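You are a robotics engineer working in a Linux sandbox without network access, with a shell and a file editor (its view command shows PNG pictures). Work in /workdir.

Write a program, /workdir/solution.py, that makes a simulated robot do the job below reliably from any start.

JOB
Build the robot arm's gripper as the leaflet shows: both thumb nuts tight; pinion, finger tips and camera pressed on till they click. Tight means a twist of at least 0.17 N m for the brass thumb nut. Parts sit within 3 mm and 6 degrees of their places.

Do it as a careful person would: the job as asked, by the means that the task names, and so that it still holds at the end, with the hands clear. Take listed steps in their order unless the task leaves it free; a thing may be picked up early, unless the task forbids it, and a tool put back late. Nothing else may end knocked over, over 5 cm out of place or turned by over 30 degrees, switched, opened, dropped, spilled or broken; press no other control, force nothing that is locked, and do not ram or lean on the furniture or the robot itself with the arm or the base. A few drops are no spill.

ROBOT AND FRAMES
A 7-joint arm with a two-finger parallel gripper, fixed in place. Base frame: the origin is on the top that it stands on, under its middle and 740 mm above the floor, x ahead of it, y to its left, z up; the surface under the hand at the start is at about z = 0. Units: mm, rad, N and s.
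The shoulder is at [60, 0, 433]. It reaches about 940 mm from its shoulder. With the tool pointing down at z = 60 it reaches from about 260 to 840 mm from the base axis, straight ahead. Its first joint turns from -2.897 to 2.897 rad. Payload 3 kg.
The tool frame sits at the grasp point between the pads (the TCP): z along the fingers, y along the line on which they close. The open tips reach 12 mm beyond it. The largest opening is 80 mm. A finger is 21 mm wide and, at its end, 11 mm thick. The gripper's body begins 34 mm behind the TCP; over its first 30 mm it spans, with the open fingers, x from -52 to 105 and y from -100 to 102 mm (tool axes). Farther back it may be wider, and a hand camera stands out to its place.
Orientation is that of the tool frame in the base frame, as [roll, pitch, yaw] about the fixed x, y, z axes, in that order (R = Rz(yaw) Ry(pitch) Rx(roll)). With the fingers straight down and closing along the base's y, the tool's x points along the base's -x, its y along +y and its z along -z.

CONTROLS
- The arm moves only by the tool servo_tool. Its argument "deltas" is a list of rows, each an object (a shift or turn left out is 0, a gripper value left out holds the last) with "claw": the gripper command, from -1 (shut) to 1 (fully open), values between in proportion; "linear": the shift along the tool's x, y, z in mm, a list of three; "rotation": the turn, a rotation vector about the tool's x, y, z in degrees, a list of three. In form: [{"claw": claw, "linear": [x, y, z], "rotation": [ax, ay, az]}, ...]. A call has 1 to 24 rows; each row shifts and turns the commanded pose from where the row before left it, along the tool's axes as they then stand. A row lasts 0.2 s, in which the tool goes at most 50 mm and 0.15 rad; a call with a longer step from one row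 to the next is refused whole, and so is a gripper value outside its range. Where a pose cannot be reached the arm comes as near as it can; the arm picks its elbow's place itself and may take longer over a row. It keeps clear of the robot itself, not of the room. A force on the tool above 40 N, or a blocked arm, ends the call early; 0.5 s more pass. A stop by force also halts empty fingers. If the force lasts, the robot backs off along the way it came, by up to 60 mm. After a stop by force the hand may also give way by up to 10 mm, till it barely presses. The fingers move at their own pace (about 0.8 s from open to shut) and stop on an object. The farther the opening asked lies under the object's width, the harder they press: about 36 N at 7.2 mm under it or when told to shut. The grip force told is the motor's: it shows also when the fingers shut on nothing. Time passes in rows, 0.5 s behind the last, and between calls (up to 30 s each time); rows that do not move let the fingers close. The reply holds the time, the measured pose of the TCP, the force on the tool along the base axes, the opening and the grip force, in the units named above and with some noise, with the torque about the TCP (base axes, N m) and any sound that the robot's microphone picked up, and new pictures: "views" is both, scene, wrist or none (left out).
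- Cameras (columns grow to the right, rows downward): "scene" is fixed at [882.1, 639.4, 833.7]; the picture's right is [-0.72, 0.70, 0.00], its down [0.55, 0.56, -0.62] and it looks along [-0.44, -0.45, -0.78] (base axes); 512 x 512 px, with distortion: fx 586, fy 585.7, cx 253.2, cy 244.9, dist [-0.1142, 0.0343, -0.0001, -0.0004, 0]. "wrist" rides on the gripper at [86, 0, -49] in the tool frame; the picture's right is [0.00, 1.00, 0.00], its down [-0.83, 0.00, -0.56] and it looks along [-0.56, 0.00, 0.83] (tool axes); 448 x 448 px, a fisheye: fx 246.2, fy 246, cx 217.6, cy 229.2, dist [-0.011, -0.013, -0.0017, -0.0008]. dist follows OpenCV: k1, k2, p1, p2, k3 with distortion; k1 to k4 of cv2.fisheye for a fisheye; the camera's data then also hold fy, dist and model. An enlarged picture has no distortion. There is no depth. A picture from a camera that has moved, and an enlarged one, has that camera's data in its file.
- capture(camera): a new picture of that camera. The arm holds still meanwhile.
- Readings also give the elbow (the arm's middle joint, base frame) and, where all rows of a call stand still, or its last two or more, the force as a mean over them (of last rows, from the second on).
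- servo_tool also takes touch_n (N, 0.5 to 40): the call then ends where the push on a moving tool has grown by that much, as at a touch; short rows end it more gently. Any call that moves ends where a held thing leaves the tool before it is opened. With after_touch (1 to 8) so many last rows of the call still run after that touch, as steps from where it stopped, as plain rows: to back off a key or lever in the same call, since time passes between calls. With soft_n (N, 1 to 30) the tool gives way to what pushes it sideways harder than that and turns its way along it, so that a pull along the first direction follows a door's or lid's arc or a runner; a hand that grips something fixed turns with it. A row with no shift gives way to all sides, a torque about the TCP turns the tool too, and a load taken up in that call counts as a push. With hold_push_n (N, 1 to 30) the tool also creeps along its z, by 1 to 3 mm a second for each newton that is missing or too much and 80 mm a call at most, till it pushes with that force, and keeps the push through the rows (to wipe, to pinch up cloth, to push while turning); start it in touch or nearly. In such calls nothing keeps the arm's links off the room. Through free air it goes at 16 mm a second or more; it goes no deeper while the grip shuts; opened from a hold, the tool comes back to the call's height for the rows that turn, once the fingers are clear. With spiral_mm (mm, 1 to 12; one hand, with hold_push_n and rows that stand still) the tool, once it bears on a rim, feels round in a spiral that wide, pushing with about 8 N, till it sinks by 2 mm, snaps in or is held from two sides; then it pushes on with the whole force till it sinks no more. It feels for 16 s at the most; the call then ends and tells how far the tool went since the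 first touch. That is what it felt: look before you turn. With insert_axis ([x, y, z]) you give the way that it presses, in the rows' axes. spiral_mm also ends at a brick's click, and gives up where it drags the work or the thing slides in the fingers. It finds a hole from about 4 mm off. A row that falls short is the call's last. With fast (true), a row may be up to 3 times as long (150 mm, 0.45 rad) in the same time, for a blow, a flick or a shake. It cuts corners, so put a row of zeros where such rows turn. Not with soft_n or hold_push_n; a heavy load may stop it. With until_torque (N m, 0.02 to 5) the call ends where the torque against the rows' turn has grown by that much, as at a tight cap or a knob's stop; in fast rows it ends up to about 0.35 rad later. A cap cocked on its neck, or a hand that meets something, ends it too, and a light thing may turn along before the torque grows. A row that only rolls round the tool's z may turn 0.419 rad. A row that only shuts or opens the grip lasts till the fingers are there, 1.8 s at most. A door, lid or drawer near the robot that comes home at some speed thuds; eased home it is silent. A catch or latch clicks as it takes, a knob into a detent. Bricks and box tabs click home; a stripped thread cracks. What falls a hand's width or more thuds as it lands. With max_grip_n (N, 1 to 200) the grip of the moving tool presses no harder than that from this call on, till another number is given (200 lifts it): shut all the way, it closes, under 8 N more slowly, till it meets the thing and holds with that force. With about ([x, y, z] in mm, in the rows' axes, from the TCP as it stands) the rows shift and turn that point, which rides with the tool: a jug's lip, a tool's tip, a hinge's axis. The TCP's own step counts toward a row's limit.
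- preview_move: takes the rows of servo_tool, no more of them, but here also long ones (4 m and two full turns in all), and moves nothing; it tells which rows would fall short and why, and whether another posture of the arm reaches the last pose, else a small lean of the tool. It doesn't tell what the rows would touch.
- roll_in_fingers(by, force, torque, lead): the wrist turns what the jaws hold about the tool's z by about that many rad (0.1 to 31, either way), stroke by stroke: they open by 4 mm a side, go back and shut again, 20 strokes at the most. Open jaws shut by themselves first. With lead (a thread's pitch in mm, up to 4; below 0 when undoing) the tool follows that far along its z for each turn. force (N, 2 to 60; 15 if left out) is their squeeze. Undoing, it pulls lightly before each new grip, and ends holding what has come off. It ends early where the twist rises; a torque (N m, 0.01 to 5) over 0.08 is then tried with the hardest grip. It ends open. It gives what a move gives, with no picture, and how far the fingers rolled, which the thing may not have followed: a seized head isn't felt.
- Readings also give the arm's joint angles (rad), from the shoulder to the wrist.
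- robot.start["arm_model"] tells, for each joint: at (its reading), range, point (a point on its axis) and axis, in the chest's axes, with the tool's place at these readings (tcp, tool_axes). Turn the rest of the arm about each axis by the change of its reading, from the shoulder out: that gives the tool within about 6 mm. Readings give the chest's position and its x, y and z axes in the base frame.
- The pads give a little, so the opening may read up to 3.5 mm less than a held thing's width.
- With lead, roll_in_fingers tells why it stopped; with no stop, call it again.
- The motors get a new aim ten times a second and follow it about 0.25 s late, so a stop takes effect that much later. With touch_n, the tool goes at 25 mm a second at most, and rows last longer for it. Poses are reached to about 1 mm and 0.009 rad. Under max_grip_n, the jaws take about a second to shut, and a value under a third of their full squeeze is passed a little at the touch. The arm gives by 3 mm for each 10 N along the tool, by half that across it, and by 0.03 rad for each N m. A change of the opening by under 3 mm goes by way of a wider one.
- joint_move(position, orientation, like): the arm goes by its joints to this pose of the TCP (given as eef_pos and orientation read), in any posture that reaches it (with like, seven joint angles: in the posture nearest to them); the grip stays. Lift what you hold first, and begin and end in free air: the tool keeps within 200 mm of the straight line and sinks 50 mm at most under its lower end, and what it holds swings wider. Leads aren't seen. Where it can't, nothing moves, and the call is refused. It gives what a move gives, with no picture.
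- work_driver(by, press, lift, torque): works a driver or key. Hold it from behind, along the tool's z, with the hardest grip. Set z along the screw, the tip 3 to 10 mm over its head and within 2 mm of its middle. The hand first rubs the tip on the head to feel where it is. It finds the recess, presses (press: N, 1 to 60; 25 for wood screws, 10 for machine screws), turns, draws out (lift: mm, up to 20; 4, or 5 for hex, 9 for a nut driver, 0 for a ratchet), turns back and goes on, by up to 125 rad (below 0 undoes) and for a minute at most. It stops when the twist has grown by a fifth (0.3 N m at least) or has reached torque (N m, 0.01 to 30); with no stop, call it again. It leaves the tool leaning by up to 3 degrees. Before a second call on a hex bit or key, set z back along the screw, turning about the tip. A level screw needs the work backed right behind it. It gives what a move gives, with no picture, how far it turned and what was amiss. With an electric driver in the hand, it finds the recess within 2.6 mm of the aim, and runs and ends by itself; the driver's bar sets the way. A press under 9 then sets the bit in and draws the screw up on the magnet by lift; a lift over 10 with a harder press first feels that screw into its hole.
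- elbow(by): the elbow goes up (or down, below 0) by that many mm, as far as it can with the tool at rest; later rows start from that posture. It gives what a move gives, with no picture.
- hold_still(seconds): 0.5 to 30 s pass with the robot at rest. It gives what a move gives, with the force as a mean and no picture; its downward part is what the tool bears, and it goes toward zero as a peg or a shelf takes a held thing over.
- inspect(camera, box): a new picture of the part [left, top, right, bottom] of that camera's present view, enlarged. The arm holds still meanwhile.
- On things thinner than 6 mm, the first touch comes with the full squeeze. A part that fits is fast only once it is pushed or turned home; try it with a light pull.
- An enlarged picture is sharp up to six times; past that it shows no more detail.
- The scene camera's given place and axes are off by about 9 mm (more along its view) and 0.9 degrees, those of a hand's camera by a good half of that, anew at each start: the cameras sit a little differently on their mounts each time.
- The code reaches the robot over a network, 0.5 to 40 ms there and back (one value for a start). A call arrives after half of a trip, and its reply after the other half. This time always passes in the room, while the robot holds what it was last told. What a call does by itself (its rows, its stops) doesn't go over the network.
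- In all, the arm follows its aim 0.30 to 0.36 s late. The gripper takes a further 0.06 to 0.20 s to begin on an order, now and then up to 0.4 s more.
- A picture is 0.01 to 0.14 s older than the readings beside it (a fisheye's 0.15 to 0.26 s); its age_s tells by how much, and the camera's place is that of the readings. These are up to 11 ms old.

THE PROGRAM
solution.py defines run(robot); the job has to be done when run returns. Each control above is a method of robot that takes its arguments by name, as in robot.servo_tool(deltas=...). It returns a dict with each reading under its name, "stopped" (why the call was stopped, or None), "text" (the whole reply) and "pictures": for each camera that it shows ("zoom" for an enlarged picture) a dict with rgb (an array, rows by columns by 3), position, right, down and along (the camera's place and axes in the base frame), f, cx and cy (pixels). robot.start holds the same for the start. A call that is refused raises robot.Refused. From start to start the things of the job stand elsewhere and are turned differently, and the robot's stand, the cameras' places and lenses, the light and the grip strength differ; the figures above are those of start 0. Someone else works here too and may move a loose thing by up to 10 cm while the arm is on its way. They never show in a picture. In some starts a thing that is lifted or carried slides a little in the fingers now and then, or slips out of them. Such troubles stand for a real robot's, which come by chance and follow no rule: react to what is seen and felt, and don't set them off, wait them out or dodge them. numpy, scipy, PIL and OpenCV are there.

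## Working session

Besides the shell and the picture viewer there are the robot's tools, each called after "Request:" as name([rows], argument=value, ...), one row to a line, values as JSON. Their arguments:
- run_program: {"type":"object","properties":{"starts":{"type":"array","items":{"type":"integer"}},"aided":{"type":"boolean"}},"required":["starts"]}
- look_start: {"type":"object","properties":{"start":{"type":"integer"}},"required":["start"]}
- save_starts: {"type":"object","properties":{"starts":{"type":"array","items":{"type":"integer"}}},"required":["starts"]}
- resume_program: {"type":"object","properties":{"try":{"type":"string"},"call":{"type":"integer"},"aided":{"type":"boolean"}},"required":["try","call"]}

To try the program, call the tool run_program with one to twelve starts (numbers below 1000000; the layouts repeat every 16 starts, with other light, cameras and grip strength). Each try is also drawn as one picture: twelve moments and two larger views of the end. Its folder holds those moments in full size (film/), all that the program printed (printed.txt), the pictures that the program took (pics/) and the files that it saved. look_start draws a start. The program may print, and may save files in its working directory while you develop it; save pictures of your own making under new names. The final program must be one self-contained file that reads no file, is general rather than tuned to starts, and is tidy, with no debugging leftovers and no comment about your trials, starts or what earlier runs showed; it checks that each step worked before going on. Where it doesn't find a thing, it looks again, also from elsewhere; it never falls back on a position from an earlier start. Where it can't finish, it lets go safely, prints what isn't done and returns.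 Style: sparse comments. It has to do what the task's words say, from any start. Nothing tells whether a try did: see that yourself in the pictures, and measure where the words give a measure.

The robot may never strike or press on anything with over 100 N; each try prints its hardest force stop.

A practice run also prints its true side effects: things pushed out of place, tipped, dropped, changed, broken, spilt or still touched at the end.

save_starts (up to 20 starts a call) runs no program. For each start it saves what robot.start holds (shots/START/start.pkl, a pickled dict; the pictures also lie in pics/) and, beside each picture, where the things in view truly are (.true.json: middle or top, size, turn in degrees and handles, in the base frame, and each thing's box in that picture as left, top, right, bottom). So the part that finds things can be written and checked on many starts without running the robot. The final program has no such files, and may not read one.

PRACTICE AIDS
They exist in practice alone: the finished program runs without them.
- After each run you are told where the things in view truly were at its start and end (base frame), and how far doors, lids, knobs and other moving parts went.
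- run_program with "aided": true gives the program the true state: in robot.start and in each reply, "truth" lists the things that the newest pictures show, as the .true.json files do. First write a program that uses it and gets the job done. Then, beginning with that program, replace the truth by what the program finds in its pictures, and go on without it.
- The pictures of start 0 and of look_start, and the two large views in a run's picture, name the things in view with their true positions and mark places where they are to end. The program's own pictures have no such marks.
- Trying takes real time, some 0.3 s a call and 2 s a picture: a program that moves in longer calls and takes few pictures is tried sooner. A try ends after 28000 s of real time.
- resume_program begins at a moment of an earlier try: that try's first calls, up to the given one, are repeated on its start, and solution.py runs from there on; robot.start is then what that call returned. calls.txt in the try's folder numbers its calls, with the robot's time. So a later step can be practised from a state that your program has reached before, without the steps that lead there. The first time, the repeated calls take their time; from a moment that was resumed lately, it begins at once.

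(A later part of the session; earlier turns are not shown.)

```bash
cd /workdir; cat dev/job0.py dev/debug.py dev/spy_run.py
```

```text
# ---------------------------------------------------------------- getting about and looking

RANGE_BIAS = 0.6  # mm by which the housing's outline reads too far


class GiveUp(Exception):
    pass


class Scout:
    """Moves the hand about the room and keeps track of where things are."""

    def __init__(self, robot):
        self.robot = robot
        self.arm = Arm(robot)
        self.room = Room()
        self.table = None
        self.held = self.grip = None
        self.doubted = []
        self.upset = set()

    def empty_handed(self):
        return self.arm.width < self.grip.width - 4.5

    def gauge(self):
        """A function that tells how much room the hand and its load have at a pose."""
        blocks, points = hand_blocks(self.arm.width), self.room.points()
        if not self.held:
            return lambda T: clearance(T, blocks, points)
        load, tree = self.held.points[::3], cKDTree(points)
        return lambda T: min(clearance(T, blocks, points), apply(T, load)[:, 2].min(),
                             tree.query(apply(T, load), distance_upper_bound=20)[0].min() - 2)

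    def travel(self, goal):
        """Goes to goal by the lowest clear way; False if there is none."""
        arm, room_at = self.arm, self.gauge()
        if room_at(goal) < 1:
            return False

        def is_clear(first, last):
            shares = np.linspace(0, 1, int(np.abs(last - first) @ (50, 50, 30, 30, 15, 20, 8)) + 3)[1:]
            return all(room_at(arm.chain.forward(first + u * (last - first))[0]) > 9 for u in shares)

        near = np.linalg.norm((goal - arm.aim)[:2, 3]) < 40
        for height in (0 if near else 110, 130, 160, 200, 85, 260, 330):
            leave, arrive = way_up(arm.aim, height, room_at, goal), way_up(goal, height, room_at, arm.aim)
            first = arm.angles if np.allclose(leave[-1], arm.aim) else arm.chain.posture(leave[-1])
            last = arm.chain.posture(arrive[-1])
            if first is not None and last is not None and is_clear(first, last):
                free = arm.along(leave) or not arm.reply['stopped']
                if free and is_clear(arm.angles, last) and arm.swing(arrive[-1], last) and arm.along(arrive[::-1]):
                    return True
                if arm.bumped:
                    raise GiveUp('the hand met something on its way')
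                if self.held and self.empty_handed():
                    break
        return False

    def viewpoints(self, target, height, slants, suits):
        """Poses from which the camera sees the target, the handiest first."""
        turns = np.r_[wrist_turn(self.arm.aim), np.linspace(-1.57, 3.14, 7)]
        options = []
        for slant in slants:
            for side in np.arange(8 if slant else 1) * np.pi / 4:
                eye = target + height * np.array([np.tan(slant) * np.cos(side), np.tan(slant) * np.sin(side), 1])
                if not suits(unit(target - eye)):
                    continue
                for wrist, lean in product(turns, (0, -0.45) if slant > 0.6 else (0,)):
                    axes = down(wrist + np.pi + bearing(eye)) @ turn((0, lean, 0))
                    T = frame(eye - axes @ self.arm.mount[:3, 3], axes)
                    column, row = self.arm.pixel_of(target, T)[0]
                    if 130 < column < 310 and 60 < row < 230 and in_reach(T):
                        effort = np.linalg.norm((T - self.arm.aim)[:3, 3]) + 90 * abs(wrist_turn(T) - turns[0])
                        options.append((effort + 500 * slant + abs(column - 218), len(options), eye, T))
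        return [(eye, T) for _, _, eye, T in sorted(options)]

    def go_and_look(self, target, half, height, slants=(0, 0.3, 0.55, 0.75, 0.9), suits=lambda way: True, part=None):
        """A picture of the target from the best place that the hand can get to, or None."""
        options = self.viewpoints(target, height, slants, suits)
        if part:
            options.sort(key=lambda option: round(5 * behind(option[0], part.points[::20], self.room.blocks()).mean()))
        room_at = self.gauge()
        free = (T for _, T in options if room_at(T) > 10)
        for T in islice(free, 8):
            if self.travel(T):
                return self.arm.look(target, half)
        return None

    def take_stock(self):
        """Finds housing and leaflet in the scene camera, then measures them and the loose parts with the hand's."""
        scene = View(self.robot.start['pictures']['scene'])
        for swing in (0.6, -1.2, 0.6, None):
            table = table_tint(scene)
            rough = find_housing(scene, table)
            leaflet = rough and find_leaflet(scene, table, rough)
            if leaflet:
                break
            if swing is None:
                raise GiveUp('the housing and the leaflet were not found')
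            about = frame(SHOULDER) @ flat(0, 0, 0, swing) @ frame(-SHOULDER)
            self.arm.move(raised(self.arm.aim, 340))
            self.arm.move(about @ self.arm.aim, rest=2)
            scene = View(self.robot.capture(camera='scene')['pictures']['scene'])
        rough = refine(scene, rough, reaches=(4, 3, 2, 2))
        self.room.fixed += [rough, leaflet]
        if not any(self.calibrate(rough, *where) for where in ((250, (0, 0.3, 0.55)), (280, (0.3, 0.55)), (210, (0.55, 0.3)))):
            raise GiveUp('the housing could not be measured')
        rough.pose = rough.pose @ flat(0, 0, 0, np.pi * (rough.pose[:3, 0] @ self.room.housing.pose[:3, 0] < 0))
        error = self.room.housing.pose @ inverse(rough.pose)
        housing, leaflet.pose = self.room.housing, error @ leaflet.pose
        back = apply(inverse(housing.pose), leaflet.pose[:3, 3])[1]
        wall = Thing('wall', housing.pose @ flat(0, back, 0, np.pi * (back > 0)))
        self.room.fixed[1:] = [housing, Thing('peg', housing.pose), leaflet, wall]
        views = self.survey()
        leaflet.pose = refine_leaflet(views, self.table, leaflet)
        say('leaflet', apply(leaflet.pose @ inverse(LEAFLET_LEAN), (0, -96.5, 0)).round(), np.degrees(yaw_of(leaflet.pose)).round(1))

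    def calibrate(self, rough, height, slants):
        """Fits the housing's place and the camera's mount together, from all round; False if that fails."""
        arm = self.arm
        first = self.go_and_look(rough.pose[:3, 3] + 30 * UP, 200, height, slants)
        self.table = first and table_tint(first)
        housing = first and find_housing(first, self.table)
        if not housing:
            return False
        ends = [refine(first, Thing('housing', housing.pose @ flat(0, 0, 0, a))) for a in (0, np.pi)]
        housing = min(ends, key=lambda h: sample(first.ink('light'), first.project(apply(h.pose, (*PEG, 46)))[None])[0, 0])
        place, views = housing.pose[:3, 3], [first]
        stations = [(-1.5, -40, 0, 150, 0), (-1.5, 50, 50, 140, 0), (0, -20, -50, 140, 0), (0, -10, 0, 150, 0.3),
                    (1.6, -30, 0, 150, 0), (3.0, 10, 40, 140, -0.3), (3.0, -50, -30, 150, 0)]
        for wrist, back, side, above, tilt in stations if wrist_turn(arm.aim) < 0.8 else stations[::-1]:
            axes = down(wrist + np.pi + bearing(place))
            if self.travel(frame(place + axes @ (back, side, -above), axes @ turn((0, tilt, 0)))):
                views.append(arm.look(place + 30 * UP, 90))
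        mount = arm.mount

        def scene(x):
            for view in views:
                view.pose = view.tool @ mount @ frame(x[4:7], turn(x[7:]))
            return [showing(view, 'housing', flat(*x[:4])) for view in views]

        start = np.r_[place[:2], 0, yaw_of(housing.pose), np.zeros(6)]
        spread = (8, 8, 0.5, 0.05, 6, 6, 10, 0.015, 0.015, 0.015)
        DEBUG(views=views, housing=housing, mount=mount)
        x, matched, _ = fit_edges(scene, start, spread, (50, 35, 25, 16, 10, 6, 4, 3, 3))
        say('calibration', x.round(3), matched)
        if matched < 0.6:
            return False
        self.room.housing = Thing('housing', flat(*x[:4]))
        arm.mount = frame((0, 0, RANGE_BIAS)) @ mount @ frame(x[4:7], turn(x[7:]))
        return True

    def note_parts(self, view):
        """Replaces what is known of the loose parts in view by what the picture shows."""
        self.table = table_tint(view, self.table)
        hiding = self.room.blocks() + view.hand
        seen = spot(view, self.table, hiding)
        self.room.bare |= ground_map(view, colour_masks(view, self.table)['table']) > 0.5
        DEBUG(survey=view, fixed=self.room.fixed + self.room.fitted, parts=seen)

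        def grade(part):
            """How well the picture shows a part at that place."""
            pixels = view.project(part.points[::20])
            inside = ((pixels > 5) & (pixels < len(view.rgb) - 5)).all(1).mean()
            way = view.pose[:3, 3] - part.middle
            return (inside * (1 - behind(view.pose[:3, 3], part.points[::20], hiding).mean())) ** 3 * view.focal[0] * way[2] / (way @ way)

        for part in seen:
            part.grade = grade(part)
        kept = [old for old in self.room.loose if grade(old) < max(0.6 * old.grade, 0.2)]
        fresh = [new for new in seen if new.grade > 0.2 and self.room.holds(new) and not any(new.overlaps(old) for old in kept)]
        self.room.loose = kept + fresh
        return fresh

    def survey(self, wanted=None, turn_by=0.0):
        """Pictures of the table on both sides of the housing; with a kind, only till one is seen."""
        views = []
        for out in (1, 0, -1):
            towards = turn((0, 0, turn_by)) @ self.room.housing.pose[:3, 0] * out
            view = self.go_and_look(self.room.housing.pose[:3, 3] + 260 * towards, 300, 290,
                                    (0.3, 0.55) if out else (0, 0.3), lambda way: way @ towards >= 0)
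            views += [view] if view else []
            if view and any(part.kind == wanted for part in self.note_parts(view)):
                break
        return views

    def look_closer(self, part, needed=0.8):
        """The part as measured from close by, or None if it does not stand there."""
        view = self.go_and_look(part.middle, 100, 230, part=part)
        self.room.forget(part)
        seen = [new for new in (self.note_parts(view) if view else ()) if new.kind == part.kind]
        for new in sorted(seen, key=lambda p: np.linalg.norm(p.middle - part.middle)):
            fitted = refine(view, new, self.room.blocks())
            say('located', part.kind, fitted.middle[:2].round(1), round(np.degrees(yaw_of(fitted.pose))), round(new.score, 2), round(fitted.score, 2))
            if fitted.score > (0.6 if part.kind in ('servo', 'bridge', 'nut') else needed):
                new.pose = right_way_round([view], fitted).pose
                return new
        return None

    def examine(self, part):
        """The part as measured from several sides, however it lies, or None if it is not there."""
        place, views = part.middle, []
        for _ in range(3):
            ways = [unit(place - view.pose[:3, 3]) for view in views]
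            view = self.go_and_look(place, 85, 160, (0.55, 0.75, 0.3), lambda way: all(way @ other < 0.78 for other in ways), part)
            views += [view] if view else []
        self.room.loose = [other for other in self.room.loose if other.kind != part.kind or np.linalg.norm(other.middle - place) > 30]
        DEBUG(examine=views, part=part, others=self.room.things(), table=self.table, truth=list(TRUTH))
        found = len(views) > 1 and find_lying(views, self.table, part.kind, place, self.room.things())
        if not found:
            say('examined', part.kind, 'nothing', len(views))
            return None
        say('examined', part.kind, found.middle.round(1), 'up', found.pose[:3, 2].round(2), 'low', found.points[:, 2].min().round(1), round(found.score, 2), len(views), near_truth(found.middle))
        self.room.loose = [other for other in self.room.loose if not other.overlaps(found)] + [found]
        return found

    def measure(self, part):
        first, second = (self.examine, self.look_closer) if part.kind in self.upset else (self.look_closer, self.examine)
        return first(part) or second(part) or self.look_closer(part, 0.65)

    def promise(self, part):
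        doubts = sum(part.kind == other.kind and part.overlaps(other) for other in self.doubted)
        return part.score - np.linalg.norm(part.middle - self.room.housing.middle) / 1000 - 0.7 * doubts

    def locate(self, kind):
        """A loose part of the kind, measured from close by."""
        for turn_by in (0, 0.5, -0.5, 1.57, None):
            for _ in range(4):
                known = [part for part in self.room.loose if part.kind == kind and self.promise(part) > -1]
                if known:
                    guess = max(known, key=self.promise)
                    part = self.measure(guess)
                    if part:
                        return part
                    self.doubted.append(guess)
            if turn_by is not None:
                self.survey(kind, turn_by)
        part = self.examine(Thing(kind, shifted(self.room.housing.pose, RIM * UP)))
        if not part:
            raise GiveUp(f'no loose {kind} was found')
        return part


import pickle, time
np.set_printoptions(suppress=True, linewidth=200, precision=3)
LOG = []
def DEBUG(**k):
    for v in k.get('views', []): v.inks = {}
    def plain(v):
        if isinstance(v, View): return dict(picture=v.picture, pose=v.pose.copy(), tool=getattr(v, 'tool', None), width=getattr(v, 'width', None))
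        if isinstance(v, Thing): return (v.kind, v.pose.copy(), v.score)
        if isinstance(v, (list, tuple)): return [plain(u) for u in v]
        return v
    with open('log.pkl', 'ab') as f: pickle.dump({n: plain(v) for n, v in k.items()}, f)
_look = Arm.look
def look(self, *a):
    v = _look(self, *a); v.width = self.width; return v
Arm.look = look
class Spy:
    def __init__(s, robot): s.r = robot; s.n = 0
    def __getattr__(s, name):
        f = getattr(s.r, name)
        if name in ('start', 'Refused'): return f
        def call(**k):
            r = f(**k); s.n += 1
            with open('spy.txt', 'a') as o:
                keep = [l for l in r['text'].split('\n') if not l.startswith(('chest', 'elbow'))]
                o.write(f"{s.n} {name} {({a: b for a, b in k.items() if a != 'deltas'})} rows={len(k.get('deltas', []))} | " + ' | '.join(keep) + '\n')
            if r.get('truth'): TRUTH[:] = r['truth']
            return r
        return call
TRUTH = []

def say(*a):
    with open('say.txt', 'a') as f: print(*a, file=f)
_print = print
def print(*a, **k):
    _print(*a, **k)
    if not k: say('!!', *a)

def near_truth(place):
    t = sorted(TRUTH, key=lambda t: np.linalg.norm(np.array(t['centre']) - place))[:1]
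    return [(t[0]['name'].split()[-1], t[0]['centre'], t[0]['yaw'], t[0].get('tilt'))] if t else []

def true_in_hand(self):
    """True middle of the held part minus the believed one, in the tool frame."""
    m = apply(self.arm.pose, self.held.middle)
    t = sorted(TRUTH, key=lambda t: np.linalg.norm(np.array(t['centre']) - m))[:1]
    return t and ('true', ((np.array(t[0]['centre']) - m) @ self.arm.pose[:3, :3]).round(1), t[0].get('tilt'))

def true_on_housing(self, part):
    return [(apply(inverse(self.room.housing.pose), t['centre']).round(1), t['yaw'], t['tilt']) for t in TRUTH if np.linalg.norm(np.array(t['centre']) - part.middle) < 8][:1]

def _say(self, tag):
    r = self.arm.reply
    extra = [l[:50] for l in r['text'].split('\n') if l.startswith(('heard', 'stopped', 'spiral', 'felt'))]
    say(tag, r['time'], apply(inverse(self.room.housing.pose), self.arm.pose[:3, 3]).round(1), 'F', self.arm.force.round(1), 'w', r['grip_width'], *extra)
Scout.say = _say


_run = run
def run(robot):
    _run(Spy(robot))
_withdraw = Builder.withdraw
def withdraw(self):
    _withdraw(self)
    if len(self.room.fitted) == 10 and TRUTH:
        self.robot.capture(camera='wrist')
        out = []
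        for part in self.room.fitted:
            t = min(TRUTH, key=lambda t: np.linalg.norm(np.array(t['centre']) - part.middle))
            d = np.array(t['centre']) - part.middle
            if np.linalg.norm(d) < 10:
                a = np.degrees(wrap(np.radians(t['yaw']) - yaw_of(part.pose), np.pi / 2)) if part.kind not in ('nut', 'pinion') else 0
                out.append(f"{part.kind[:3]} {np.linalg.norm(d):.1f}/{abs(a):.0f}/{t.get('tilt')}")
        say('FINAL', *out)
Builder.withdraw = withdraw
```

```bash
cd /workdir; cat dev/job1.py
```

```text
# ---------------------------------------------------------------- taking up and setting down

class Astray(Exception):
    """A part is not where, or not held how, it was taken to be."""


class Handler(Scout):
    def __init__(self, robot):
        super().__init__(robot)
        self.first_sight = None
        self.failed_grips = []

    def pick(self, part, grip, opening):
        """Takes the part up; False if the hand cannot get to it."""
        arm = self.arm
        if any(np.allclose(part.pose @ grip.pose, T, atol=(0.1, 0.1, 0.1, 3)) for T in self.failed_grips):
            return False
        arm.grip(opening)
        if not self.travel(backed(part.pose @ grip.pose, grip.depth + 20)):
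            return False
        self.confirm(part)
        T = part.pose @ grip.pose
        if arm.move(backed(T, grip.depth + 5), 5, touch_n=6):
            arm.settle(backed(T, grip.depth + 5))
            arm.move(T, 5, touch_n=5)
        self.say('down')
        if np.linalg.norm((arm.pose - T)[:3, 3]) < 4:
            arm.grip(0)
        if not grip.width - 4 < arm.width < max(grip.width, grip.span) + 1.5:
            self.say('missed')
            arm.grip(opening)
            arm.move(backed(T, grip.depth + 20), 15)
            self.upset.add(part.kind)
            self.failed_grips.append(T)
            raise Astray(f'the fingers did not close on the {part.kind}')
        self.room.forget(part)
        self.size_up(part, grip)
        arm.move(shifted(backed(arm.aim, 15), 5 * UP), 10)
        self.check_hold()
        return True

    def confirm(self, part):
        """A last look at the part before the fingers go down on it."""
        view, hiding = self.arm.look(part.middle, part.radius + 12), self.room.blocks()
        if behind(view.pose[:3, 3], part.points[::10], hiding).mean() < 0.6:
            now = refine(view, part, hiding, (20, 12, 8, 5, 3, 3))
            DEBUG(close=view, part=now)
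            say('close', (now.middle - part.middle)[:2].round(1), rotation_between(part.pose, now.pose)[2].round(3), round(now.score, 2))
            if now.score < (0.5 if part.upright else 0.3) or np.linalg.norm(now.middle - part.middle) > 4:
                raise Astray(f'the {part.kind} is not where it was seen')
            part.pose = right_way_round([view], now).pose
            if part.pose is not now.pose:
                raise Astray(f'the {part.kind} lies the other way round')

    def size_up(self, part, grip):
        """Works out how the part sits in the fingers, which have centred it and turned it square."""
        arm = self.arm
        miss = inverse(arm.pose) @ part.pose @ grip.pose
        pitch = turn(rotation_between(np.eye(4), miss) * (0, 1, 0))
        self.grip, self.held = grip, Thing(part.kind, frame(miss[:3, 3] * (1, 0, 1), pitch) @ inverse(grip.square))
        if grip not in GRIPS[part.kind]:
            return
        view = self.look_at_held()
        seen = find_held(view, self.held, (3, 0.5, 0.1, 0.001, 0.001, 0.03))
        DEBUG(inhand=view, held=self.held, seen=seen, truth=list(TRUTH))
        say('held', (self.held.pose @ grip.square)[:3, 3].round(1), (seen.pose @ inverse(self.held.pose))[:3, 3].round(1), round(seen.score, 2), 'w', arm.width, round(grip.width, 1), true_in_hand(self))
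        pushed = (seen.pose @ inverse(self.held.pose))[0, 3]
        if seen.score > 0.5 and abs(pushed) > 1.3:
            self.held.pose[0, 3] += pushed
        self.first_sight = max(find_held(view, self.held, (3, 0.5, 3, 0.01, 0.08, 0.02)), seen, key=lambda fit: fit.score)

    def look_at_held(self):
        view = self.arm.look(apply(self.arm.pose, self.held.middle), self.held.radius + 10)
        alike = [thing for thing in self.room.things() if thing.kind == self.held.kind and view.depth(thing.points).min() > 20]
        view.hand += [(solid, thing.pose) for thing in alike for solid in SOLIDS[thing.kind]]
        return view

    def note_sliding(self):
        """Looks whether the part has slid in the fingers; False if its pose there is no longer known."""
        view = self.look_at_held()
        slide, matched = find_slide(view, self.first_sight)
        moved = np.linalg.norm(apply(slide, self.held.points) - self.held.points, axis=1).max()
        DEBUG(inhand=view, held=self.first_sight, slide=slide, truth=list(TRUTH))
        say('slide', slide[:3, 3].round(1), rotation_between(np.eye(4), slide).round(3), round(moved, 1), round(self.first_sight.score, 2), round(matched, 2), true_in_hand(self), 'SLID' if moved > 1.2 or matched < 0.35 else '')
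        if moved > 1.2:
            self.held.pose, self.first_sight.pose = slide @ self.held.pose, slide @ self.first_sight.pose
        return matched > 0.35

    def check_hold(self):
        if self.empty_handed():
            self.say('DROPPED')
            kind, place = self.held.kind, apply(self.arm.pose, self.held.middle)
            self.held = None
            points = self.room.points()
            floor = points[np.linalg.norm((points - place)[:, :2], axis=1) < 8, 2].max(initial=0)
            self.expect(Thing(kind, shifted(turned_poses(kind, place)[0], floor * UP)))
            raise Astray(f'the {kind} slipped out of the fingers')

    def expect(self, part):
        """Notes a part that may have tumbled, to be looked for first and with care."""
        part.score = 2.0
        self.room.loose.append(part)
        self.upset.add(part.kind)

    def carry(self, where, height):
        """Brings the held part to that height over its place; False if there is no way."""
        reached = self.travel(shifted(where @ inverse(self.held.pose), height * UP))
        self.check_hold()
        return reached

    def put_aside(self, seat, lie=None, last_resort=()):
        """Sets the held part down on bare table, and tells where."""
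        arm, part = self.arm, Thing(self.held.kind, self.arm.pose @ self.held.pose)
        places = chain(islice(free_places(self.room, part, self.grip, seat, lie), 8), last_resort)
        there = next((there for there in places if self.carry(there, 25)), None)
        if there is None:
            raise GiveUp(f'there is no place to set the {part.kind} down')
        arm.move(shifted(there @ inverse(self.held.pose), -8 * UP), 2.5, touch_n=3)
        self.say('set down')
        self.check_hold()
        arm.ease_off()
        arm.grip(self.grip.width + 12)
        self.held, part.pose = None, there
        if lie is None:
            self.room.loose.append(part)
        else:
            self.expect(part)
        arm.move(backed(arm.aim, self.grip.depth + 20), 15)
        return there

    def shift(self, part, seat):
        """Moves an awkwardly placed part to where it can be gripped for fitting, or turns a toppled one toward upright."""
        points = self.room.points(without=part)
        ways = ((*way, None) for way in shifting_grips(points, part)) if part.upright else righting_grips(points, part)
        for grip, opening, lie in islice(ways, 15):
            say('shift', part.kind, grip.note)
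            if next(free_places(self.room, part, grip, seat, lie), None) is not None and self.pick(part, grip, opening):
                if self.put_aside(seat, lie, [part.pose]) is part.pose:
                    self.failed_grips.append(part.pose @ grip.pose)
                return
        self.doubted.append(part)
        self.failed_grips.clear()
        raise Astray(f'the hand cannot get at the {part.kind}')


# ---------------------------------------------------------------- the job

class Step:
    """A part's place on the housing, and how far above it the part first meets its guide."""

    def __init__(self, name, kind, place, entry):
        self.name, self.kind, self.seat, self.entry = name, kind, flat(*place), entry


STEPS = [
    Step('servo', 'servo', (0, 0, 7, 0), 28),
    Step('pinion', 'pinion', (0, 0, 46.6, 0), 7),
    *[Step(f'jaw {k + 1}', 'jaw', (side * JAW_POST, 0, DECK, k * np.pi), 23.5) for k, side in enumerate((1, -1))],
    Step('bridge plate', 'bridge', (0, 0, POST_TOP, 0), 15.5),
    *[Step(f'thumb nut {k + 1}', 'nut', (0, y, POST_TOP + 4, 0), 11.5) for k, y in enumerate(STUDS)],
    *[Step(f'finger tip {k + 1}', 'tip', (side * JAW_POST, 0, DECK + 43.8, 0), 13.5) for k, side in enumerate((1, -1))],
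    Step('camera', 'camera', (*PEG, DECK, 0), 12),
]
CLICKING = ('pinion', 'tip', 'camera')
PITCH = 1.0  # mm a turn
TIGHT = 0.17  # N m


class Builder(Handler):
    def __init__(self, robot):
        super().__init__(robot)
        self.shortfalls = []

    def build(self):
        self.take_stock()
        say([(p.kind[:3], *p.middle[:2].round().astype(int).tolist()) for p in self.room.loose])
        self.clear_surroundings()
        for step in STEPS:
            self.fit(step)

    def seat_of(self, step):
        return self.room.housing.pose @ step.seat

    def clear_surroundings(self):
        """Moves parts off the housing that the growing assembly would shut in."""
        housing = self.room.housing
        for index, step in {step.kind: (index, step) for index, step in enumerate(STEPS)}.values():
            points = np.concatenate([housing.points, *[Thing(s.kind, self.seat_of(s)).points for s in STEPS[:index]]])
            for part in [p for p in self.room.loose if p.kind == step.kind and np.linalg.norm(p.middle - housing.middle) < 160]:
                if index and not any(shifting_grips(points, part, 0.7)):
                    try:
                        part = self.measure(part)
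                        if part:
                            self.shift(part, self.seat_of(step))
                    except Astray as trouble:
                        print(f'Making room: {trouble}.')

    def fit(self, step):
        seat = self.seat_of(step)
        say('==', step.name, self.arm.reply['time'])
        for _ in range(14):
            try:
                if self.held:
                    self.put_aside(seat)
                part = self.locate(step.kind)
                grips = fitting_grips(self.room.points(without=part), part, seat, wrist_turn(self.arm.aim)) if part.upright else []
                for grip, opening, turned in grips[:3]:
                    if self.pick(part, grip, opening):
                        return self.install(step, turned)
                self.shift(part, seat)
            except Astray as trouble:
                print(f'{step.name.capitalize()}: {trouble}.')
        raise GiveUp(f'the {step.name} could not be fitted')

    def install(self, step, seat):
        arm, room = self.arm, self.room
        if step.kind == 'nut':
            seat = seat @ flat(0, 0, 0, 2.8 - wrist_turn(seat @ inverse(self.held.pose)))
        top = max(thing.points[:, 2].max() for thing in (room.housing, *room.fitted))
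        if not self.carry(seat, top + 14 - seat[2, 3]):
            raise Astray('the hand cannot bring it to its place')
        if not any(self.insert(step, seat) for _ in range(3)):
            self.upset.add(step.kind)
            raise Astray('it does not go in')
        home, self.held = seat @ inverse(self.held.pose), None
        if step.kind == 'nut':
            self.screw_down(step, np.r_[seat[:2, 3], home[2, 3]])
        arm.grip(self.grip.width + 6)
        arm.move(raised(arm.aim, top + 45), 15)
        part = Thing(step.kind, seat)
        if step.kind in CLICKING and not arm.clicked:
            self.expect(part)
            raise Astray('its catch has let go')
        if not self.is_seated(part):
            self.upset.add(step.kind)
            raise Astray('it is not seen in its place')
        room.fitted.append(part)

    def insert(self, step, seat):
        """Lowers the held part onto its guide and presses it home; False, with the part lifted off, if it sticks."""
        arm = self.arm
        arm.move(shifted(seat @ inverse(self.held.pose), (step.entry + 8) * UP), 15, rest=2, touch_n=8)
        self.check_hold()
        known = self.note_sliding()
        P = seat @ inverse(self.held.pose)
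        if not known or np.linalg.norm(lean_of(P)) > 0.12 or clearance(P, hand_blocks(self.grip.width + 6), self.room.points()) < 0.3:
            raise Astray('it has slid in the fingers')
        over = shifted(P, (step.entry + 4) * UP)
        arm.settle(over)
        arm.clicked = False
        arm.move(shifted(P, -1.5 * UP), 3, touch_n=4)
        self.say('in')
        self.check_hold()
        arm.press(5)
        self.say(f'pressed, left {(arm.pose - P)[2, 3]:.1f}')
        if (arm.pose - P)[2, 3] > step.entry - 2.5 and step.kind != 'pinion':
            arm.press(10, spiral_mm=3)
            self.say(f'SPIRAL, left {(arm.pose - P)[2, 3]:.1f}')
        if step.kind != 'nut' and not arm.clicked and (arm.pose - P)[2, 3] > 1.5:
            arm.press(10, rows=12)
            self.say(f'pressed 10, left {(arm.pose - P)[2, 3]:.1f}')
        left = (arm.pose - P)[2, 3]
        arm.ease_off()
        self.check_hold()
        if self.click_home(P) if step.kind in CLICKING else left < (step.entry - 2.5 if step.kind == 'nut' else 2):
            return True
        arm.move(raised(arm.aim, over[2, 3] + 4), 5, touch_n=15)
        return False

    def click_home(self, P):
        """Pushes the held part home briskly, a few times if need be, till its catch is heard to take."""
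        arm = self.arm
        for _ in range(5):
            if arm.clicked or (arm.pose - P)[2, 3] > 3:
                break
            arm.move(shifted(arm.aim, 4.5 * UP), 3, rest=2)
            arm.move(shifted(arm.aim, -7.5 * UP), 3, rest=2)
            self.say('brisk')
            arm.ease_off()
        return arm.clicked

    def screw_down(self, step, home):
        """Runs the nut down, stroke by stroke, with a light grip that slips once it bears; then tightens it."""
        arm = self.arm
        first, last = arm.chain.limits[:, 6] + (0.3, -0.25)
        place, peaks = np.r_[home[:2], arm.pose[2, 3]], []
        for _ in range(20):
            arm.grip(0, 10)
            if self.empty_handed():
                self.upset.add(step.kind)
                raise Astray('it has left its stud')
            place[2] = max(place[2] - PITCH * (last - arm.angles[6]) / (2 * np.pi), home[2])
            arm.spin(last, place)
            bears = arm.twist > 0.06 and place[2] < home[2] + 2
            self.say(f'stroke {arm.twist:.2f}')
            arm.grip(self.grip.width + 6)
            arm.spin(first, place)
            if bears or place[2] == home[2]:
                peaks.append(self.tighten(place))
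                if peaks[-1] > TIGHT + 0.015:
                    return
                if sum(peak > 0.12 for peak in peaks) > 2:
                    self.shortfalls.append(f'The {step.name} is tight only to about {max(peaks):.2f} N m.')
                    return
        raise GiveUp(f'the {step.name} does not run down')

    def tighten(self, place):
        """Turns on with a firm grip till the nut is well tight or the fingers slip; the highest twist felt."""
        arm, twists, peak = self.arm, [], 0.0
        arm.grip(0, 32)
        while len(twists) < (24 if peak > 0.08 else 10) and peak < TIGHT + 0.07:
            arm.spin(arm.angles[6] + 0.06, place)
            twists.append(arm.twist)
            peak = max(peak, sum(twists[-3:]) / 3)
        self.say(f'tight {peak:.3f} {arm.reply["grasp_force"]} {twists}')
        arm.grip(self.grip.width + 6)
        return peak

    def is_seated(self, part):
        """Whether the part shows in its place: at a glance, or else from several sides."""
        view = self.arm.look(part.middle, part.radius + 15)
        seen = refine(view, part, [block for thing in self.room.fitted for block in thing.blocks], (12, 8, 5, 3, 3))
        DEBUG(after=view, fixed=[seen])
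        say('seated', (seen.middle - part.middle)[:2].round(1), rotation_between(part.pose, seen.pose)[2].round(3), round(seen.score, 2), true_on_housing(self, part))
        if part.kind == 'nut' or seen.score > 0.4 and right_way_round([view], seen).coincides(part):
            return True
        self.room.loose.append(part)
        seen = self.examine(part)
        if seen and seen.coincides(part):
            self.room.forget(seen)
            return True
        return False

    def withdraw(self):
        """Sets down what is still held and takes the hand clear of the work."""
        arm = self.arm
        if self.held:
            with suppress(GiveUp, Astray):
                self.put_aside(self.seat_of(STEPS[len(self.room.fitted)]))
        if self.held:
            arm.move(shifted(arm.aim, -arm.pose[2, 3] * UP), 5, touch_n=3)
            arm.grip(self.grip.width + 12)
            self.held = None
            arm.move(backed(arm.aim, 40), 5, touch_n=10)
        with suppress(GiveUp):
            if not self.travel(raised(arm.aim, 220)):
                arm.move(backed(arm.aim, 40), 5, touch_n=10)


def run(robot):
    builder = Builder(robot)
    try:
        builder.build()
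    except (GiveUp, robot.Refused) as why:
        print(f'Stopped: {why}.')
    builder.withdraw()
    left = [step.name for step in STEPS[len(builder.room.fitted):]]
    if left:
        builder.shortfalls.append(f'Not fitted: {", ".join(left)}.')
    print(' '.join(builder.shortfalls) or 'The gripper is built.')
```

```bash
cd /workdir; cat dev/arm.py dev/plan.py
```

```text
# ---------------------------------------------------------------- the arm's shape and reach

SHOULDER = np.array([60.0, 0.0, 433.0])
GIVE = 0.3  # mm per N along the tool
MAST_BEARING = 1.86  # beyond it the forearm meets the mast


def down(yaw):
    c, s = np.cos(yaw), np.sin(yaw)
    return np.array([[c, s, 0], [s, -c, 0], [0, 0, -1.0]])


def backed(T, by):
    return shifted(T, -by * T[:3, 2])


def raised(T, height):
    return shifted(T, UP * max(height - T[2, 3], 0))


def lean_of(T):
    axis = np.cross(-UP, T[:3, 2])
    return unit(axis) * np.arctan2(np.linalg.norm(axis), -T[2, 2])


def bearing(place):
    return np.arctan2(place[1] - SHOULDER[1], place[0] - SHOULDER[0])


def wrist_turn(T):
    """How far the hand is turned on the arm, counted so that its blind sector is never crossed."""
    return wrap(yaw_of(turn(-lean_of(T)) @ T[:3, :3]) - np.pi - bearing(T[:3, 3]) - 0.785) + 0.785


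def wrist_of(T):
    flange = T[:3, 3] - 207 * T[:3, 2]
    inward = np.cross(T[:3, 2], np.cross(SHOULDER - flange, T[:3, 2]))
    return flange + 88 * unit(inward)


def in_reach(T):
    wrist = wrist_of(T)
    span = np.linalg.norm(wrist - SHOULDER)
    if not (228 < span < 708 and -1.9 < wrist_turn(T) < 3.45 and bearing(wrist) < MAST_BEARING):
        return False
    slope = np.arccos((wrist - SHOULDER)[2] / span) + np.arccos((span ** 2 + 392.8 ** 2 - 326.6 ** 2) / (2 * span * 392.8)) + 0.212
    inward, _, along = T[:3, 2] @ turn((0, 0, bearing(wrist))) @ turn((0, slope, 0))
    return inward > 0 or along > np.cos(0.5)


# The hand in the tool frame, as blocks (x0, x1, y0, y1, front) that reach back for good.
HAND_BODY = np.array([(-35, 35, -104, 104, -28), (-55, 0, -24, 24, -42.5), (-45, 0, -60, 60, -40), (-46, 0, -78, 78, -45),
                      (-52, 0, -72, 72, -52), (79, 103, -15, 15, -46), (0, 103, -15, 15, -57), (-55, 55, -45, 45, -95)])


def hand_blocks(opening):
    h = opening / 2
    fingers = [(-10.5, 10.5, *sorted((side * h, side * (h + thick))), front)
               for side in (-1, 1) for thick, front in ((11.5, 12), (23, -3.5), (28, -19.5))]
    return np.vstack([fingers, HAND_BODY])


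def corners_of(blocks):
    return np.array([(x, y, front) for x0, x1, y0, y1, front in blocks for x in (x0, x1) for y in (y0, y1)])


def hand_solids(opening):
    """What shows of the hand in its own camera."""
    h = opening / 2
    fingers = [Solid([(x, side * y, z) for x in (-10.5, 10.5) for y, z in section])
               for side in (-1, 1) for section in (((h, 12), (h + 11.5, 12), (h, -9), (h + 12, -9)),
                                                   ((h + 7, -3), (h + 13, -3), (h + 12, -34), (h + 27, -34), (h + 27, -20)))]
    return [*fingers, box(-32, 32, -102, 102, -100, -33)]


def line_between(A, B, step):
    """Poses on the straight way from A to B, one to a row."""
    shift, spin = (B - A)[:3, 3], rotation_between(A, B)
    rows = int(max(np.linalg.norm(shift) / step, np.linalg.norm(spin) / 0.13)) + 1
    return [frame(A[:3, 3] + u * shift, turn(u * spin) @ A[:3, :3]) for u in np.arange(1, rows + 1) / rows]


def lines_through(corners, step):
    return [T for A, B in zip(corners, corners[1:]) if not np.allclose(A, B) for T in line_between(A, B, step)]


def rows_through(start, poses):
    steps = [inverse(A) @ B for A, B in zip([start, *poses], poses)]
    return [{'linear': D[:3, 3].tolist(), 'rotation': Rotation.from_matrix(D[:3, :3]).as_rotvec(degrees=True).tolist()}
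            for D in steps]


class Chain:
    """The arm's joints."""

    def __init__(self, start):
        model = start['arm_model']
        chest = frame(start['chest position'], np.array(start['chest axes']).T)
        self.zero, self.limits = np.array(model['at']), np.array(model['range']).T
        self.points, self.axes = apply(chest, model['point']), np.array(model['axis']) @ chest[:3, :3].T
        self.tool = chest @ frame(model['tcp'], np.array(model['tool_axes']).T)

    def forward(self, angles):
        T, axes, points = np.eye(4), [], []
        for point, axis, R in zip(self.points, self.axes, turn(self.axes * (angles - self.zero)[:, None])):
            axes.append(T[:3, :3] @ axis)
            points.append(apply(T, point))
            T = T @ frame(point - R @ point, R)
        return T @ self.tool, np.array(axes), np.array(points)

    def posture(self, T):
        """Joint angles for the pose, with the elbow up and the forearm untwisted; None if out of reach."""
        angles = np.array([bearing(wrist_of(T)), 0.4, 0, 2.2, 0, 0.5, -wrist_turn(T)])
        freedom = np.diag([1, 1, 0.3, 1, 0.3, 1, 1])
        for _ in range(60):
            now, axes, points = self.forward(angles)
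            miss = np.r_[(T - now)[:3, 3] / 300, rotation_between(now, T)]
            if np.linalg.norm(miss) < 1e-3:
                return angles
            J = np.vstack([np.cross(axes, now[:3, 3] - points).T / 300, axes.T])
            step = freedom @ J.T @ np.linalg.solve(J @ freedom @ J.T + 0.002 * np.eye(6), miss)
            angles = np.clip(angles + step / max(np.abs(step).max() / 0.3, 1), self.limits[0] + 0.04, self.limits[1] - 0.04)
        return None


# ---------------------------------------------------------------- driving the arm

class Arm:
    def __init__(self, robot):
        self.robot = robot
        self.chain = Chain(robot.start)
        self.clicked = False
        self.note(robot.start)
        self.aim = self.pose.copy()
        self.lens = View(robot.start['pictures']['wrist'])
        self.mount = inverse(self.pose) @ self.lens.pose
        self.at_rest = True

    def note(self, reply):
        self.reply = reply
        self.pose = frame(reply['eef_pos'], Rotation.from_euler('xyz', reply['orientation']).as_matrix())
        self.angles = np.array(reply['joint angles'])
        self.width = reply['grip_width']
        self.force = np.array(reply.get('mean force', reply['contact_force']))
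        self.twist = reply['moment'][2]
        for sound in re.findall(r'\b(snap|click|pop)\b', ' '.join(re.findall(r'heard:.*', reply['text']))):
            self.clicked = sound != 'pop'
        self.bumped = 'passed its limit' in (reply.get('stopped') or '')

    def follow(self, poses, **options):
        """Runs through the poses; False if the call was cut short or fell short."""
        rows = rows_through(self.aim, poses)
        self.at_rest = False
        for first in range(0, len(rows), 24):
            self.note(self.robot.servo_tool(deltas=rows[first:first + 24], **options))
            text, miss = self.reply['text'], np.linalg.norm((poses[:first + 24][-1] - self.pose)[:3, 3])
            if self.reply['stopped'] or 'commanded pose' in text or miss > (2.5 if 'out of reach' in text else 15):
                self.aim = self.pose.copy()
                return False
        self.aim = poses[-1]
        return True

    def move(self, T, step=45.0, rest=0, **options):
        done = self.follow(line_between(self.aim, T, step) + [T] * rest, **options)
        self.at_rest = done and rest > 1
        return done

    def along(self, corners):
        """Goes in straight lines through the corners."""
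        poses = lines_through(corners, 30)
        return not poses or self.follow(poses)

    def swing(self, T, angles):
        """Goes to T by the joints; False if that is refused or cut short."""
        try:
            self.note(self.robot.joint_move(position=T[:3, 3].tolist(), like=angles.tolist(),
                                            orientation=Rotation.from_matrix(T[:3, :3]).as_euler('xyz').tolist()))
        except self.robot.Refused:
            return False
        self.at_rest = False
        self.aim = self.pose.copy() if self.reply['stopped'] else T
        return not self.reply['stopped']

    def spin(self, to, place):
        """Turns the last joint alone to that angle, ending with the TCP at place."""
        angles = np.r_[self.angles[:6], to]
        return self.swing(frame(place, down(yaw_of(self.pose) + self.angles[6] - to)), angles)

    def press(self, force, rows=6, **options):
        self.follow([self.aim] * rows, hold_push_n=force, **options)
        self.aim = backed(self.pose, -GIVE * abs(self.force[2]))

    def ease_off(self):
        """Takes the push off what the hand bears on, without pulling at it."""
        self.follow([self.aim] * 2)
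        self.move(shifted(self.aim, GIVE * (self.force[2] - 1) * UP))
        self.aim[2, 3] = self.pose[2, 3]

    def settle(self, T, within=0.4):
        """Goes to T and takes out what the arm misses it by."""
        self.move(T, 20, rest=2)
        for _ in range(3):
            miss, askew = (T - self.pose)[:3, 3], rotation_between(self.pose, T)
            if np.hypot(*miss[:2]) < within and np.linalg.norm(askew) < 0.012:
                break
            self.move(frame(self.aim[:3, 3] + 0.7 * miss, turn(0.6 * askew) @ self.aim[:3, :3]), rest=2)

    def grip(self, opening, force=200):
        self.note(self.robot.servo_tool(deltas=[{'claw': float(np.clip(opening / 40 - 1, -1, 1))}], max_grip_n=force))

    def pixel_of(self, points, T):
        self.lens.pose = T @ self.mount
        return self.lens.project(points)

    def look(self, point, half):
        """An enlarged picture that spans `half` mm to each side of the point."""
        if not self.at_rest:
            self.note(self.robot.hold_still(seconds=0.5))
            self.at_rest = True
        centre = self.pixel_of(point, self.pose)[0]
        reach = max(np.arctan2(half, np.linalg.norm(point - self.lens.pose[:3, 3])) * self.lens.focal[0], 30)
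        if reach > 125:
            view = View(self.robot.capture(camera='wrist')['pictures']['wrist'])
        else:
            centre = np.clip(centre, reach, len(self.lens.rgb) - reach)
            box = [int(v) for v in (*(centre - reach), *(centre + reach))]
            view = View(self.robot.inspect(camera='wrist', box=box)['pictures']['zoom'])
        view.tool, view.pose = self.pose.copy(), self.pose @ self.mount
        view.hand = [(solid, view.tool) for solid in hand_solids(self.width)]
        return view


# ---------------------------------------------------------------- what stands about

class Room:
    def __init__(self):
        self.housing = None
        self.fixed = [Thing('stand', np.eye(4))]
        self.fitted = []
        self.loose = []
        self.bare = np.zeros(GROUND.shape[:2], bool)

    def things(self, without=None):
        return [thing for thing in self.fixed + self.fitted + self.loose if thing is not without]

    def points(self, without=None):
        return np.concatenate([thing.points for thing in self.things(without)])

    def forget(self, part):
        self.loose = [other for other in self.loose if other is not part]

    def blocks(self):
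        return [block for thing in self.fixed + self.fitted if thing.kind != 'wall' for block in thing.blocks]

    def holds(self, part):
        """Whether the part lies within the work space round the housing."""
        wall = self.fixed[-1]
        return np.linalg.norm(part.middle - self.housing.middle) < 560 and apply(inverse(wall.pose), part.middle)[1] > -150


def clearance(T, blocks, points, most=15.0):
    """How far the hand at T, and the forearm, stay from the points and, but for the finger ends, from the table."""
    least = min(most, apply(T, corners_of(blocks[blocks[:, 4] < 12]))[:, 2].min())
    local = (points - T[:3, 3]) @ T[:3, :3]
    local = local[(np.abs(local[:, 0] - 20) < 90 + most) & (np.abs(local[:, 1]) < 104 + most) & (local[:, 2] < blocks[:, 4].max() + most)]
    for x0, x1, y0, y1, front in blocks:
        x, y, z = local[local[:, 2] < front + least].T
        if len(x):
            gaps = np.maximum([np.abs(x - (x0 + x1) / 2) - (x1 - x0) / 2, np.abs(y - (y0 + y1) / 2) - (y1 - y0) / 2, z - front], 0)
            least = min(least, np.sqrt((gaps ** 2).sum(0).min()))
    wrist = wrist_of(T)
    high = points[points[:, 2] > wrist[2] - 90]
    for joint, radius in ((wrist, 72), (0.8 * wrist + 0.2 * SHOULDER, 72), (T[:3, 3] - 207 * T[:3, 2], 60)):
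        least = min(least, np.linalg.norm(high - joint, axis=1).min(initial=np.inf) - radius)
    return least


def way_up(T, height, room_at, toward):
    """The corners of a clear way from T to that height, giving way toward a pose where it must; T alone if there is none."""
    least = min(10.0, room_at(T) - 1.5)
    outward, across, _ = turn((0, 0, bearing(T[:3, 3]))).T
    moves = [*[(12 * way, np.eye(3)) for way in (UP, -T[:3, 2], outward, -outward, across, -across)],
             *[(0, turn(way)) for way in (0.08 * across, -0.08 * across, 0.15 * UP, -0.15 * UP)]]
    queue, visited = [(0, (), [T])], set()
    while queue and len(visited) < 1000:
        _, taken, poses = heappop(queue)
        P = poses[-1]
        cell = (*np.round((P - T)[:3, 3] / 8), *np.round(rotation_between(T, P) * 15))
        if cell not in visited and (not taken or in_reach(P) and room_at(P) > least):
            if P[2, 3] >= height:
                return [pose for pose, before, after in zip(poses, (-1, *taken), (*taken, -2)) if before != after]
            for k, (shift, spin) in enumerate(moves):
                Q = frame(P[:3, 3] + shift, spin @ P[:3, :3])
                left = (height - Q[2, 3]) / 4 + np.linalg.norm((toward - Q)[:2, 3]) / 7
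                heappush(queue, (len(taken) + left, (*taken, k), [*poses, Q]))
        visited.add(cell)
    return [T]


# ---------------------------------------------------------------- choosing a grip

class Grip:
    """A way to hold a part: the hand's pose on it as it comes in, and once the fingers have turned it square."""

    def __init__(self, kind, pose, square):
        self.kind, self.pose, self.square = kind, pose, square

    @cached_property
    def width(self):
        return self.breadth(self.square)

    @cached_property
    def span(self):
        return self.breadth(self.pose)

    @cached_property
    def depth(self):
        """How far the fingers reach down the part's sides."""
        x, y, z = apply(inverse(self.pose), SURFACES[self.kind]).T
        return 12 - z[(np.abs(x) < 25) & (np.abs(y) < 25)].min(initial=12)

    def breadth(self, pose):
        x, y, z = apply(inverse(pose), SURFACES[self.kind]).T
        return 2 * np.abs(y[(np.abs(x) < 11) & (z < 12.5) & (np.abs(y) < 32)]).max(initial=0)


def upright_grip(kind, x, y, floor, yaw, lean=0.0, off=0.0, skew=0.0):
    """A grip over (x, y) of a standing part, with the finger ends at height `floor`.

    The hand may lean about its closing line, stand off along the pads, and come in askew.
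    """
    hand = frame((off, 0, floor + 5 * np.cos(lean) + 10.5 * abs(np.sin(lean))), down(0) @ turn((0, lean, 0)))
    return Grip(kind, *[backed(flat(x, y, 0, a) @ hand, 7) for a in (yaw + skew, yaw)])


def round_about(x, y, floor, count=4, first=0.0):
    return [(x, y, floor, first + k * 2 * np.pi / count) for k in range(count)]


HOLDS = {
    'servo': round_about(-18, 0, 30.5, 2),
    'pinion': round_about(0, 0, 2.2, 16, np.pi / 16),
    'jaw': round_about(0, 0, 26.5),
    'bridge': round_about(0, 0, 7),
    'nut': round_about(0, 0, 3, 24),
    'tip': round_about(0, 0, 7) + round_about(0, 0, 14),
    'camera': round_about(0, 0, 10) + round_about(0, 0, 14.5),
}
# Holds that do for moving a part aside, each list with its handicap.
SPARE_HOLDS = {
    'servo': [(0, round_about(-10, 0, 22, 2) + round_about(-10, 0, 30.5, 2))],
    'pinion': [(0, HOLDS['pinion']), (0.3, round_about(0, 0, 7, 16, np.pi / 16))],
    'jaw': [(0, HOLDS['jaw']), (0.2, round_about(-35, 22.5, 10, 2)), (0.5, round_about(-62, 22.5, 12, 2))],
    'bridge': [(0, HOLDS['bridge']), *[(handicap, round_about(0, side * y, 0.8, 2, np.pi / 2))
                                       for handicap, y in ((0.8, 32), (1.0, 42), (1.3, 48), (1.5, 52)) for side in (1, -1)]],
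    'nut': [(0, round_about(0, 0, 4, 12)), (0.15, round_about(0, 0, 8, 12))],
    'tip': [(0, round_about(0, 0, 7)), (0.1, round_about(0, 0, 14))],
    'camera': [(0, round_about(0, 0, 8)), (0.1, round_about(0, 0, 14))],
}
GRIPS = {kind: [upright_grip(kind, *hold) for hold in holds] for kind, holds in HOLDS.items()}


def room_to_grip(part, grip, points):
    """The opening to come in with, and the room that it leaves."""
    T = part.pose @ grip.pose
    if in_reach(T) and clearance(T, HAND_BODY, points, 2) > 1.2 and grip.width > 0 and in_reach(backed(T, grip.depth + 20)):
        for gap in (14, 8):
            blocks = hand_blocks(grip.span + gap)
            room = clearance(T, blocks, points, 8)
            if room > (3 if gap > 8 else 1.2) and clearance(T, blocks, part.points, 2) > 1:
                return grip.span + gap, room - (gap < 14)
    return 0, 0


def fitting_grips(points, part, seat, wrist=0.0):
    """Grips with room where the part lies and at its seat, best first: (grip, opening, seat as turned)."""
    seats = [seat @ flat(0, 0, 0, k * 2 * np.pi / SYMMETRY[part.kind]) for k in range(SYMMETRY[part.kind])]
    options, at_seat = [], {}
    for grip in GRIPS[part.kind]:
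        opening, space = room_to_grip(part, grip, points)
        for turned in seats if space > 0 else ():
            T, P = part.pose @ grip.pose, turned @ grip.pose
            key = (*np.round(P[:3, 0], 2), round(P[2, 3]), round(grip.width))
            if key not in at_seat:
                at_seat[key] = clearance(P, hand_blocks(grip.width + 6), points, 6) if in_reach(P) else 0
            if at_seat[key] > 1:
                effort = abs(wrist_turn(T) - wrist) + abs(wrist_turn(P) - wrist_turn(T))
                options.append((0.3 * effort + 0.3 * grip.pose[2, 3] - space - at_seat[key], len(options), grip, opening, turned))
    return [option[2:] for option in sorted(options)]


def shifting_grips(points, part, worst=np.inf):
    """Grips that do for moving the part elsewhere, the least awkward first: (grip, opening)."""
    skews = (0,) if part.kind in ('nut', 'pinion') else (0, -0.15, 0.15, -0.3, 0.3, -0.5, 0.5, -0.7, 0.7)
    ways = [(handicap + 0.8 * abs(lean) + 0.06 * abs(off) + 2.5 * abs(skew), hold, lean, off, skew)
            for handicap, holds in SPARE_HOLDS[part.kind] for hold in holds
            for off, skew in (product((0, -4, 4, -7, 7), skews) if hold[2] > 1 else product([0], skews[:3]))
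            for lean in (0, -0.1, 0.1, -0.2, 0.2, -0.35, 0.35, -0.5, 0.5, 0.65, 0.76, 0.83, 0.88)]
    options = []
    for awkward, hold, lean, off, skew in sorted(ways, key=lambda way: way[0]):
        while options and options[0][0] + 0.1 < awkward:
            yield heappop(options)[2:]
        if awkward > worst:
            break
        grip = upright_grip(part.kind, *hold, lean, off, skew)
        grip.note = (hold[:3], lean, off, skew)
        opening, space = room_to_grip(part, grip, points)
        if space > 0:
            strain = max(abs(np.linalg.norm(wrist_of(part.pose @ grip.pose) - SHOULDER) - 472) - 218, 0)
            heappush(options, (awkward + 0.02 * strain + 3 / (space + 0.5) - 0.35, id(grip), grip, opening))
    yield from (option[2:] for option in sorted(options))


def pinches(kind, axes):
    """Where a hand with these axes gets a fair hold on the part: (its pose there, the pads' contact, width)."""
    local = SURFACES[kind] @ axes
    low, high = local.min(0), local.max(0)
    for x, z in product(np.arange(low[0] - 4, high[0] + 4, 2.5), np.arange(low[2] - 8, high[2] - 5, 2)):
        across, along = np.abs(local[:, 0] - x), local[:, 2] - z
        between, pads = local[(across < 12.5) & (along < 13.5)], local[(across < 10) & (along < 11.5) & (along > -8)]
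        if len(pads) > 8 and between[:, 2].min() - z > -25:
            left, right = between[:, 1].min(), between[:, 1].max()
            sides = [pads[np.abs(pads[:, 1] - y) < 1][:, ::2] for y in (left, right)]
            contact = min(map(len, sides))
            if contact > 3 and right - left < 56 and np.linalg.norm(sides[0].mean(0) - sides[1].mean(0)) < 5:
                yield frame(axes @ (x, (left + right) / 2, z), axes), contact, right - left


def righting_grips(points, part):
    """Grips that turn a toppled part toward upright, best first: (grip, opening, how it is then put down)."""
    up, shape = part.pose[2, :3], SURFACES[part.kind]
    round_part = part.kind in ('nut', 'pinion') and abs(up[2]) < 0.98
    lines = np.array([unit(np.cross(UP, up))] if round_part else np.eye(3)[:2])
    leans = np.arange(-0.55, 0.91, 0.05)
    hands = down(0) @ turn(np.outer(leans, (0, 1, 0)))
    corners = corners_of(hand_blocks(50))
    lowest = (hands[:, 2] @ corners.T).min(1)
    ways = []
    for line in (line for line in (*lines, *-lines) if abs(line @ up) < 0.6):
        ahead = unit(np.cross(up, line))
        level = turn(-ahead * np.arcsin(line @ up))
        for lean in leans[1::2]:
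            axes = np.c_[ahead, line, np.cross(ahead, line)] @ turn((0, lean, 0))
            tilts = np.arccos(np.clip(hands[:, 2] @ axes[2], -1, 1))
            for square, contact, width in pinches(part.kind, axes):
                depths = (hands[:, 2] @ apply(inverse(square), shape).T).min(1)
                costs = np.where(lowest > depths + 1.5, np.maximum(tilts, 0.1) + 0.1 * np.abs(leans), np.inf)
                k = np.argmin(costs)
                cost = costs[k] + 0.1 * abs(lean) + 2 / contact + 0.002 * np.linalg.norm(square[:3, 3] - shape.mean(0))
                lie = frame((0, 0, -depths[k]), hands[k]) @ inverse(square)
                poses = [square] if abs(line @ up) < 0.05 else [square, frame(square[:3, 3], level @ axes)]
                for extra, pose in enumerate(poses):
                    if cost < 4 and apply(part.pose @ pose, corners_of(hand_blocks(width + 14)))[:, 2].min() > 1.5:
                        ways.append((cost + extra * abs(line @ up), len(ways), Grip(part.kind, pose, square), lie))
    chosen = []
    for cost, _, grip, lie in sorted(ways):
        if all(np.linalg.norm(rotation_between(grip.pose, other.pose)) > 0.15 for other, _, _ in chosen):
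            opening, space = room_to_grip(part, grip, points)
            if space > 0:
                grip.note = (round(cost, 2), 'lean', np.linalg.norm(lean_of(part.pose @ grip.pose)).round(2), 'left', np.arccos(min(lie[2, 2], 1)).round(2))
                chosen.append((grip, opening, flat(0, 0, 0, yaw_of(part.pose @ grip.pose)) @ lie))
                yield chosen[-1]


def free_places(room, part, grip, seat, lie=None):
    """Poses on bare table where the part can be put down from this grip: as in lie, or else ready to be fitted."""
    points, ready = room.points(without=part), lie is None
    lie = flat(0, 0, 0, yaw_of(part.pose)) if ready else lie
    lie = shifted(lie, Thing(part.kind, lie).middle * (-1, -1, 0))
    bare = cv2.distanceTransform(room.bare.astype(np.uint8), cv2.DIST_L2, 5) * CELL
    places = GROUND[::5, ::5][bare[::5, ::5] > 35]
    out = np.linalg.norm(places[:, :2] - SHOULDER[:2], axis=1)
    places = places[(out > 300) & (out < 660) & (np.linalg.norm(places[:, :2] - room.housing.pose[:2, 3], axis=1) > 150)]
    others = cKDTree(points[:, :2])
    effort = (np.linalg.norm(places - part.middle, axis=1) + 0.5 * np.linalg.norm(places - seat[:3, 3], axis=1)
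              - 3 * np.minimum(others.query(places[:, :2])[0], 60 + part.radius))
    start, blocks = wrist_turn(part.pose @ grip.square), hand_blocks(grip.width + 14)
    for place in places[np.argsort(effort)][:150]:
        for spin in (0, 0.5, -0.5, 1, -1, 1.6, -1.6, 2.3, -2.3, 3.1):
            there = Thing(part.kind, flat(*place, spin) @ lie)
            foot = there.points[::10, :2]
            T = there.pose @ grip.square
            if (sample(bare, foot[None] / CELL + len(bare) / 2).min() > 25 and others.query(foot)[0].min() > 25
                    and in_reach(T) and in_reach(backed(T, 80)) and in_reach(raised(T, 100)) and abs(wrist_turn(T) - start) < 3.5
                    and all(clearance(shifted(T, z * UP), blocks, points) > (2.5 if ready or z else 1) for z in (0, 25, 60))
                    and (not ready or fitting_grips(points, there, seat))):
                yield there.pose
                break
```

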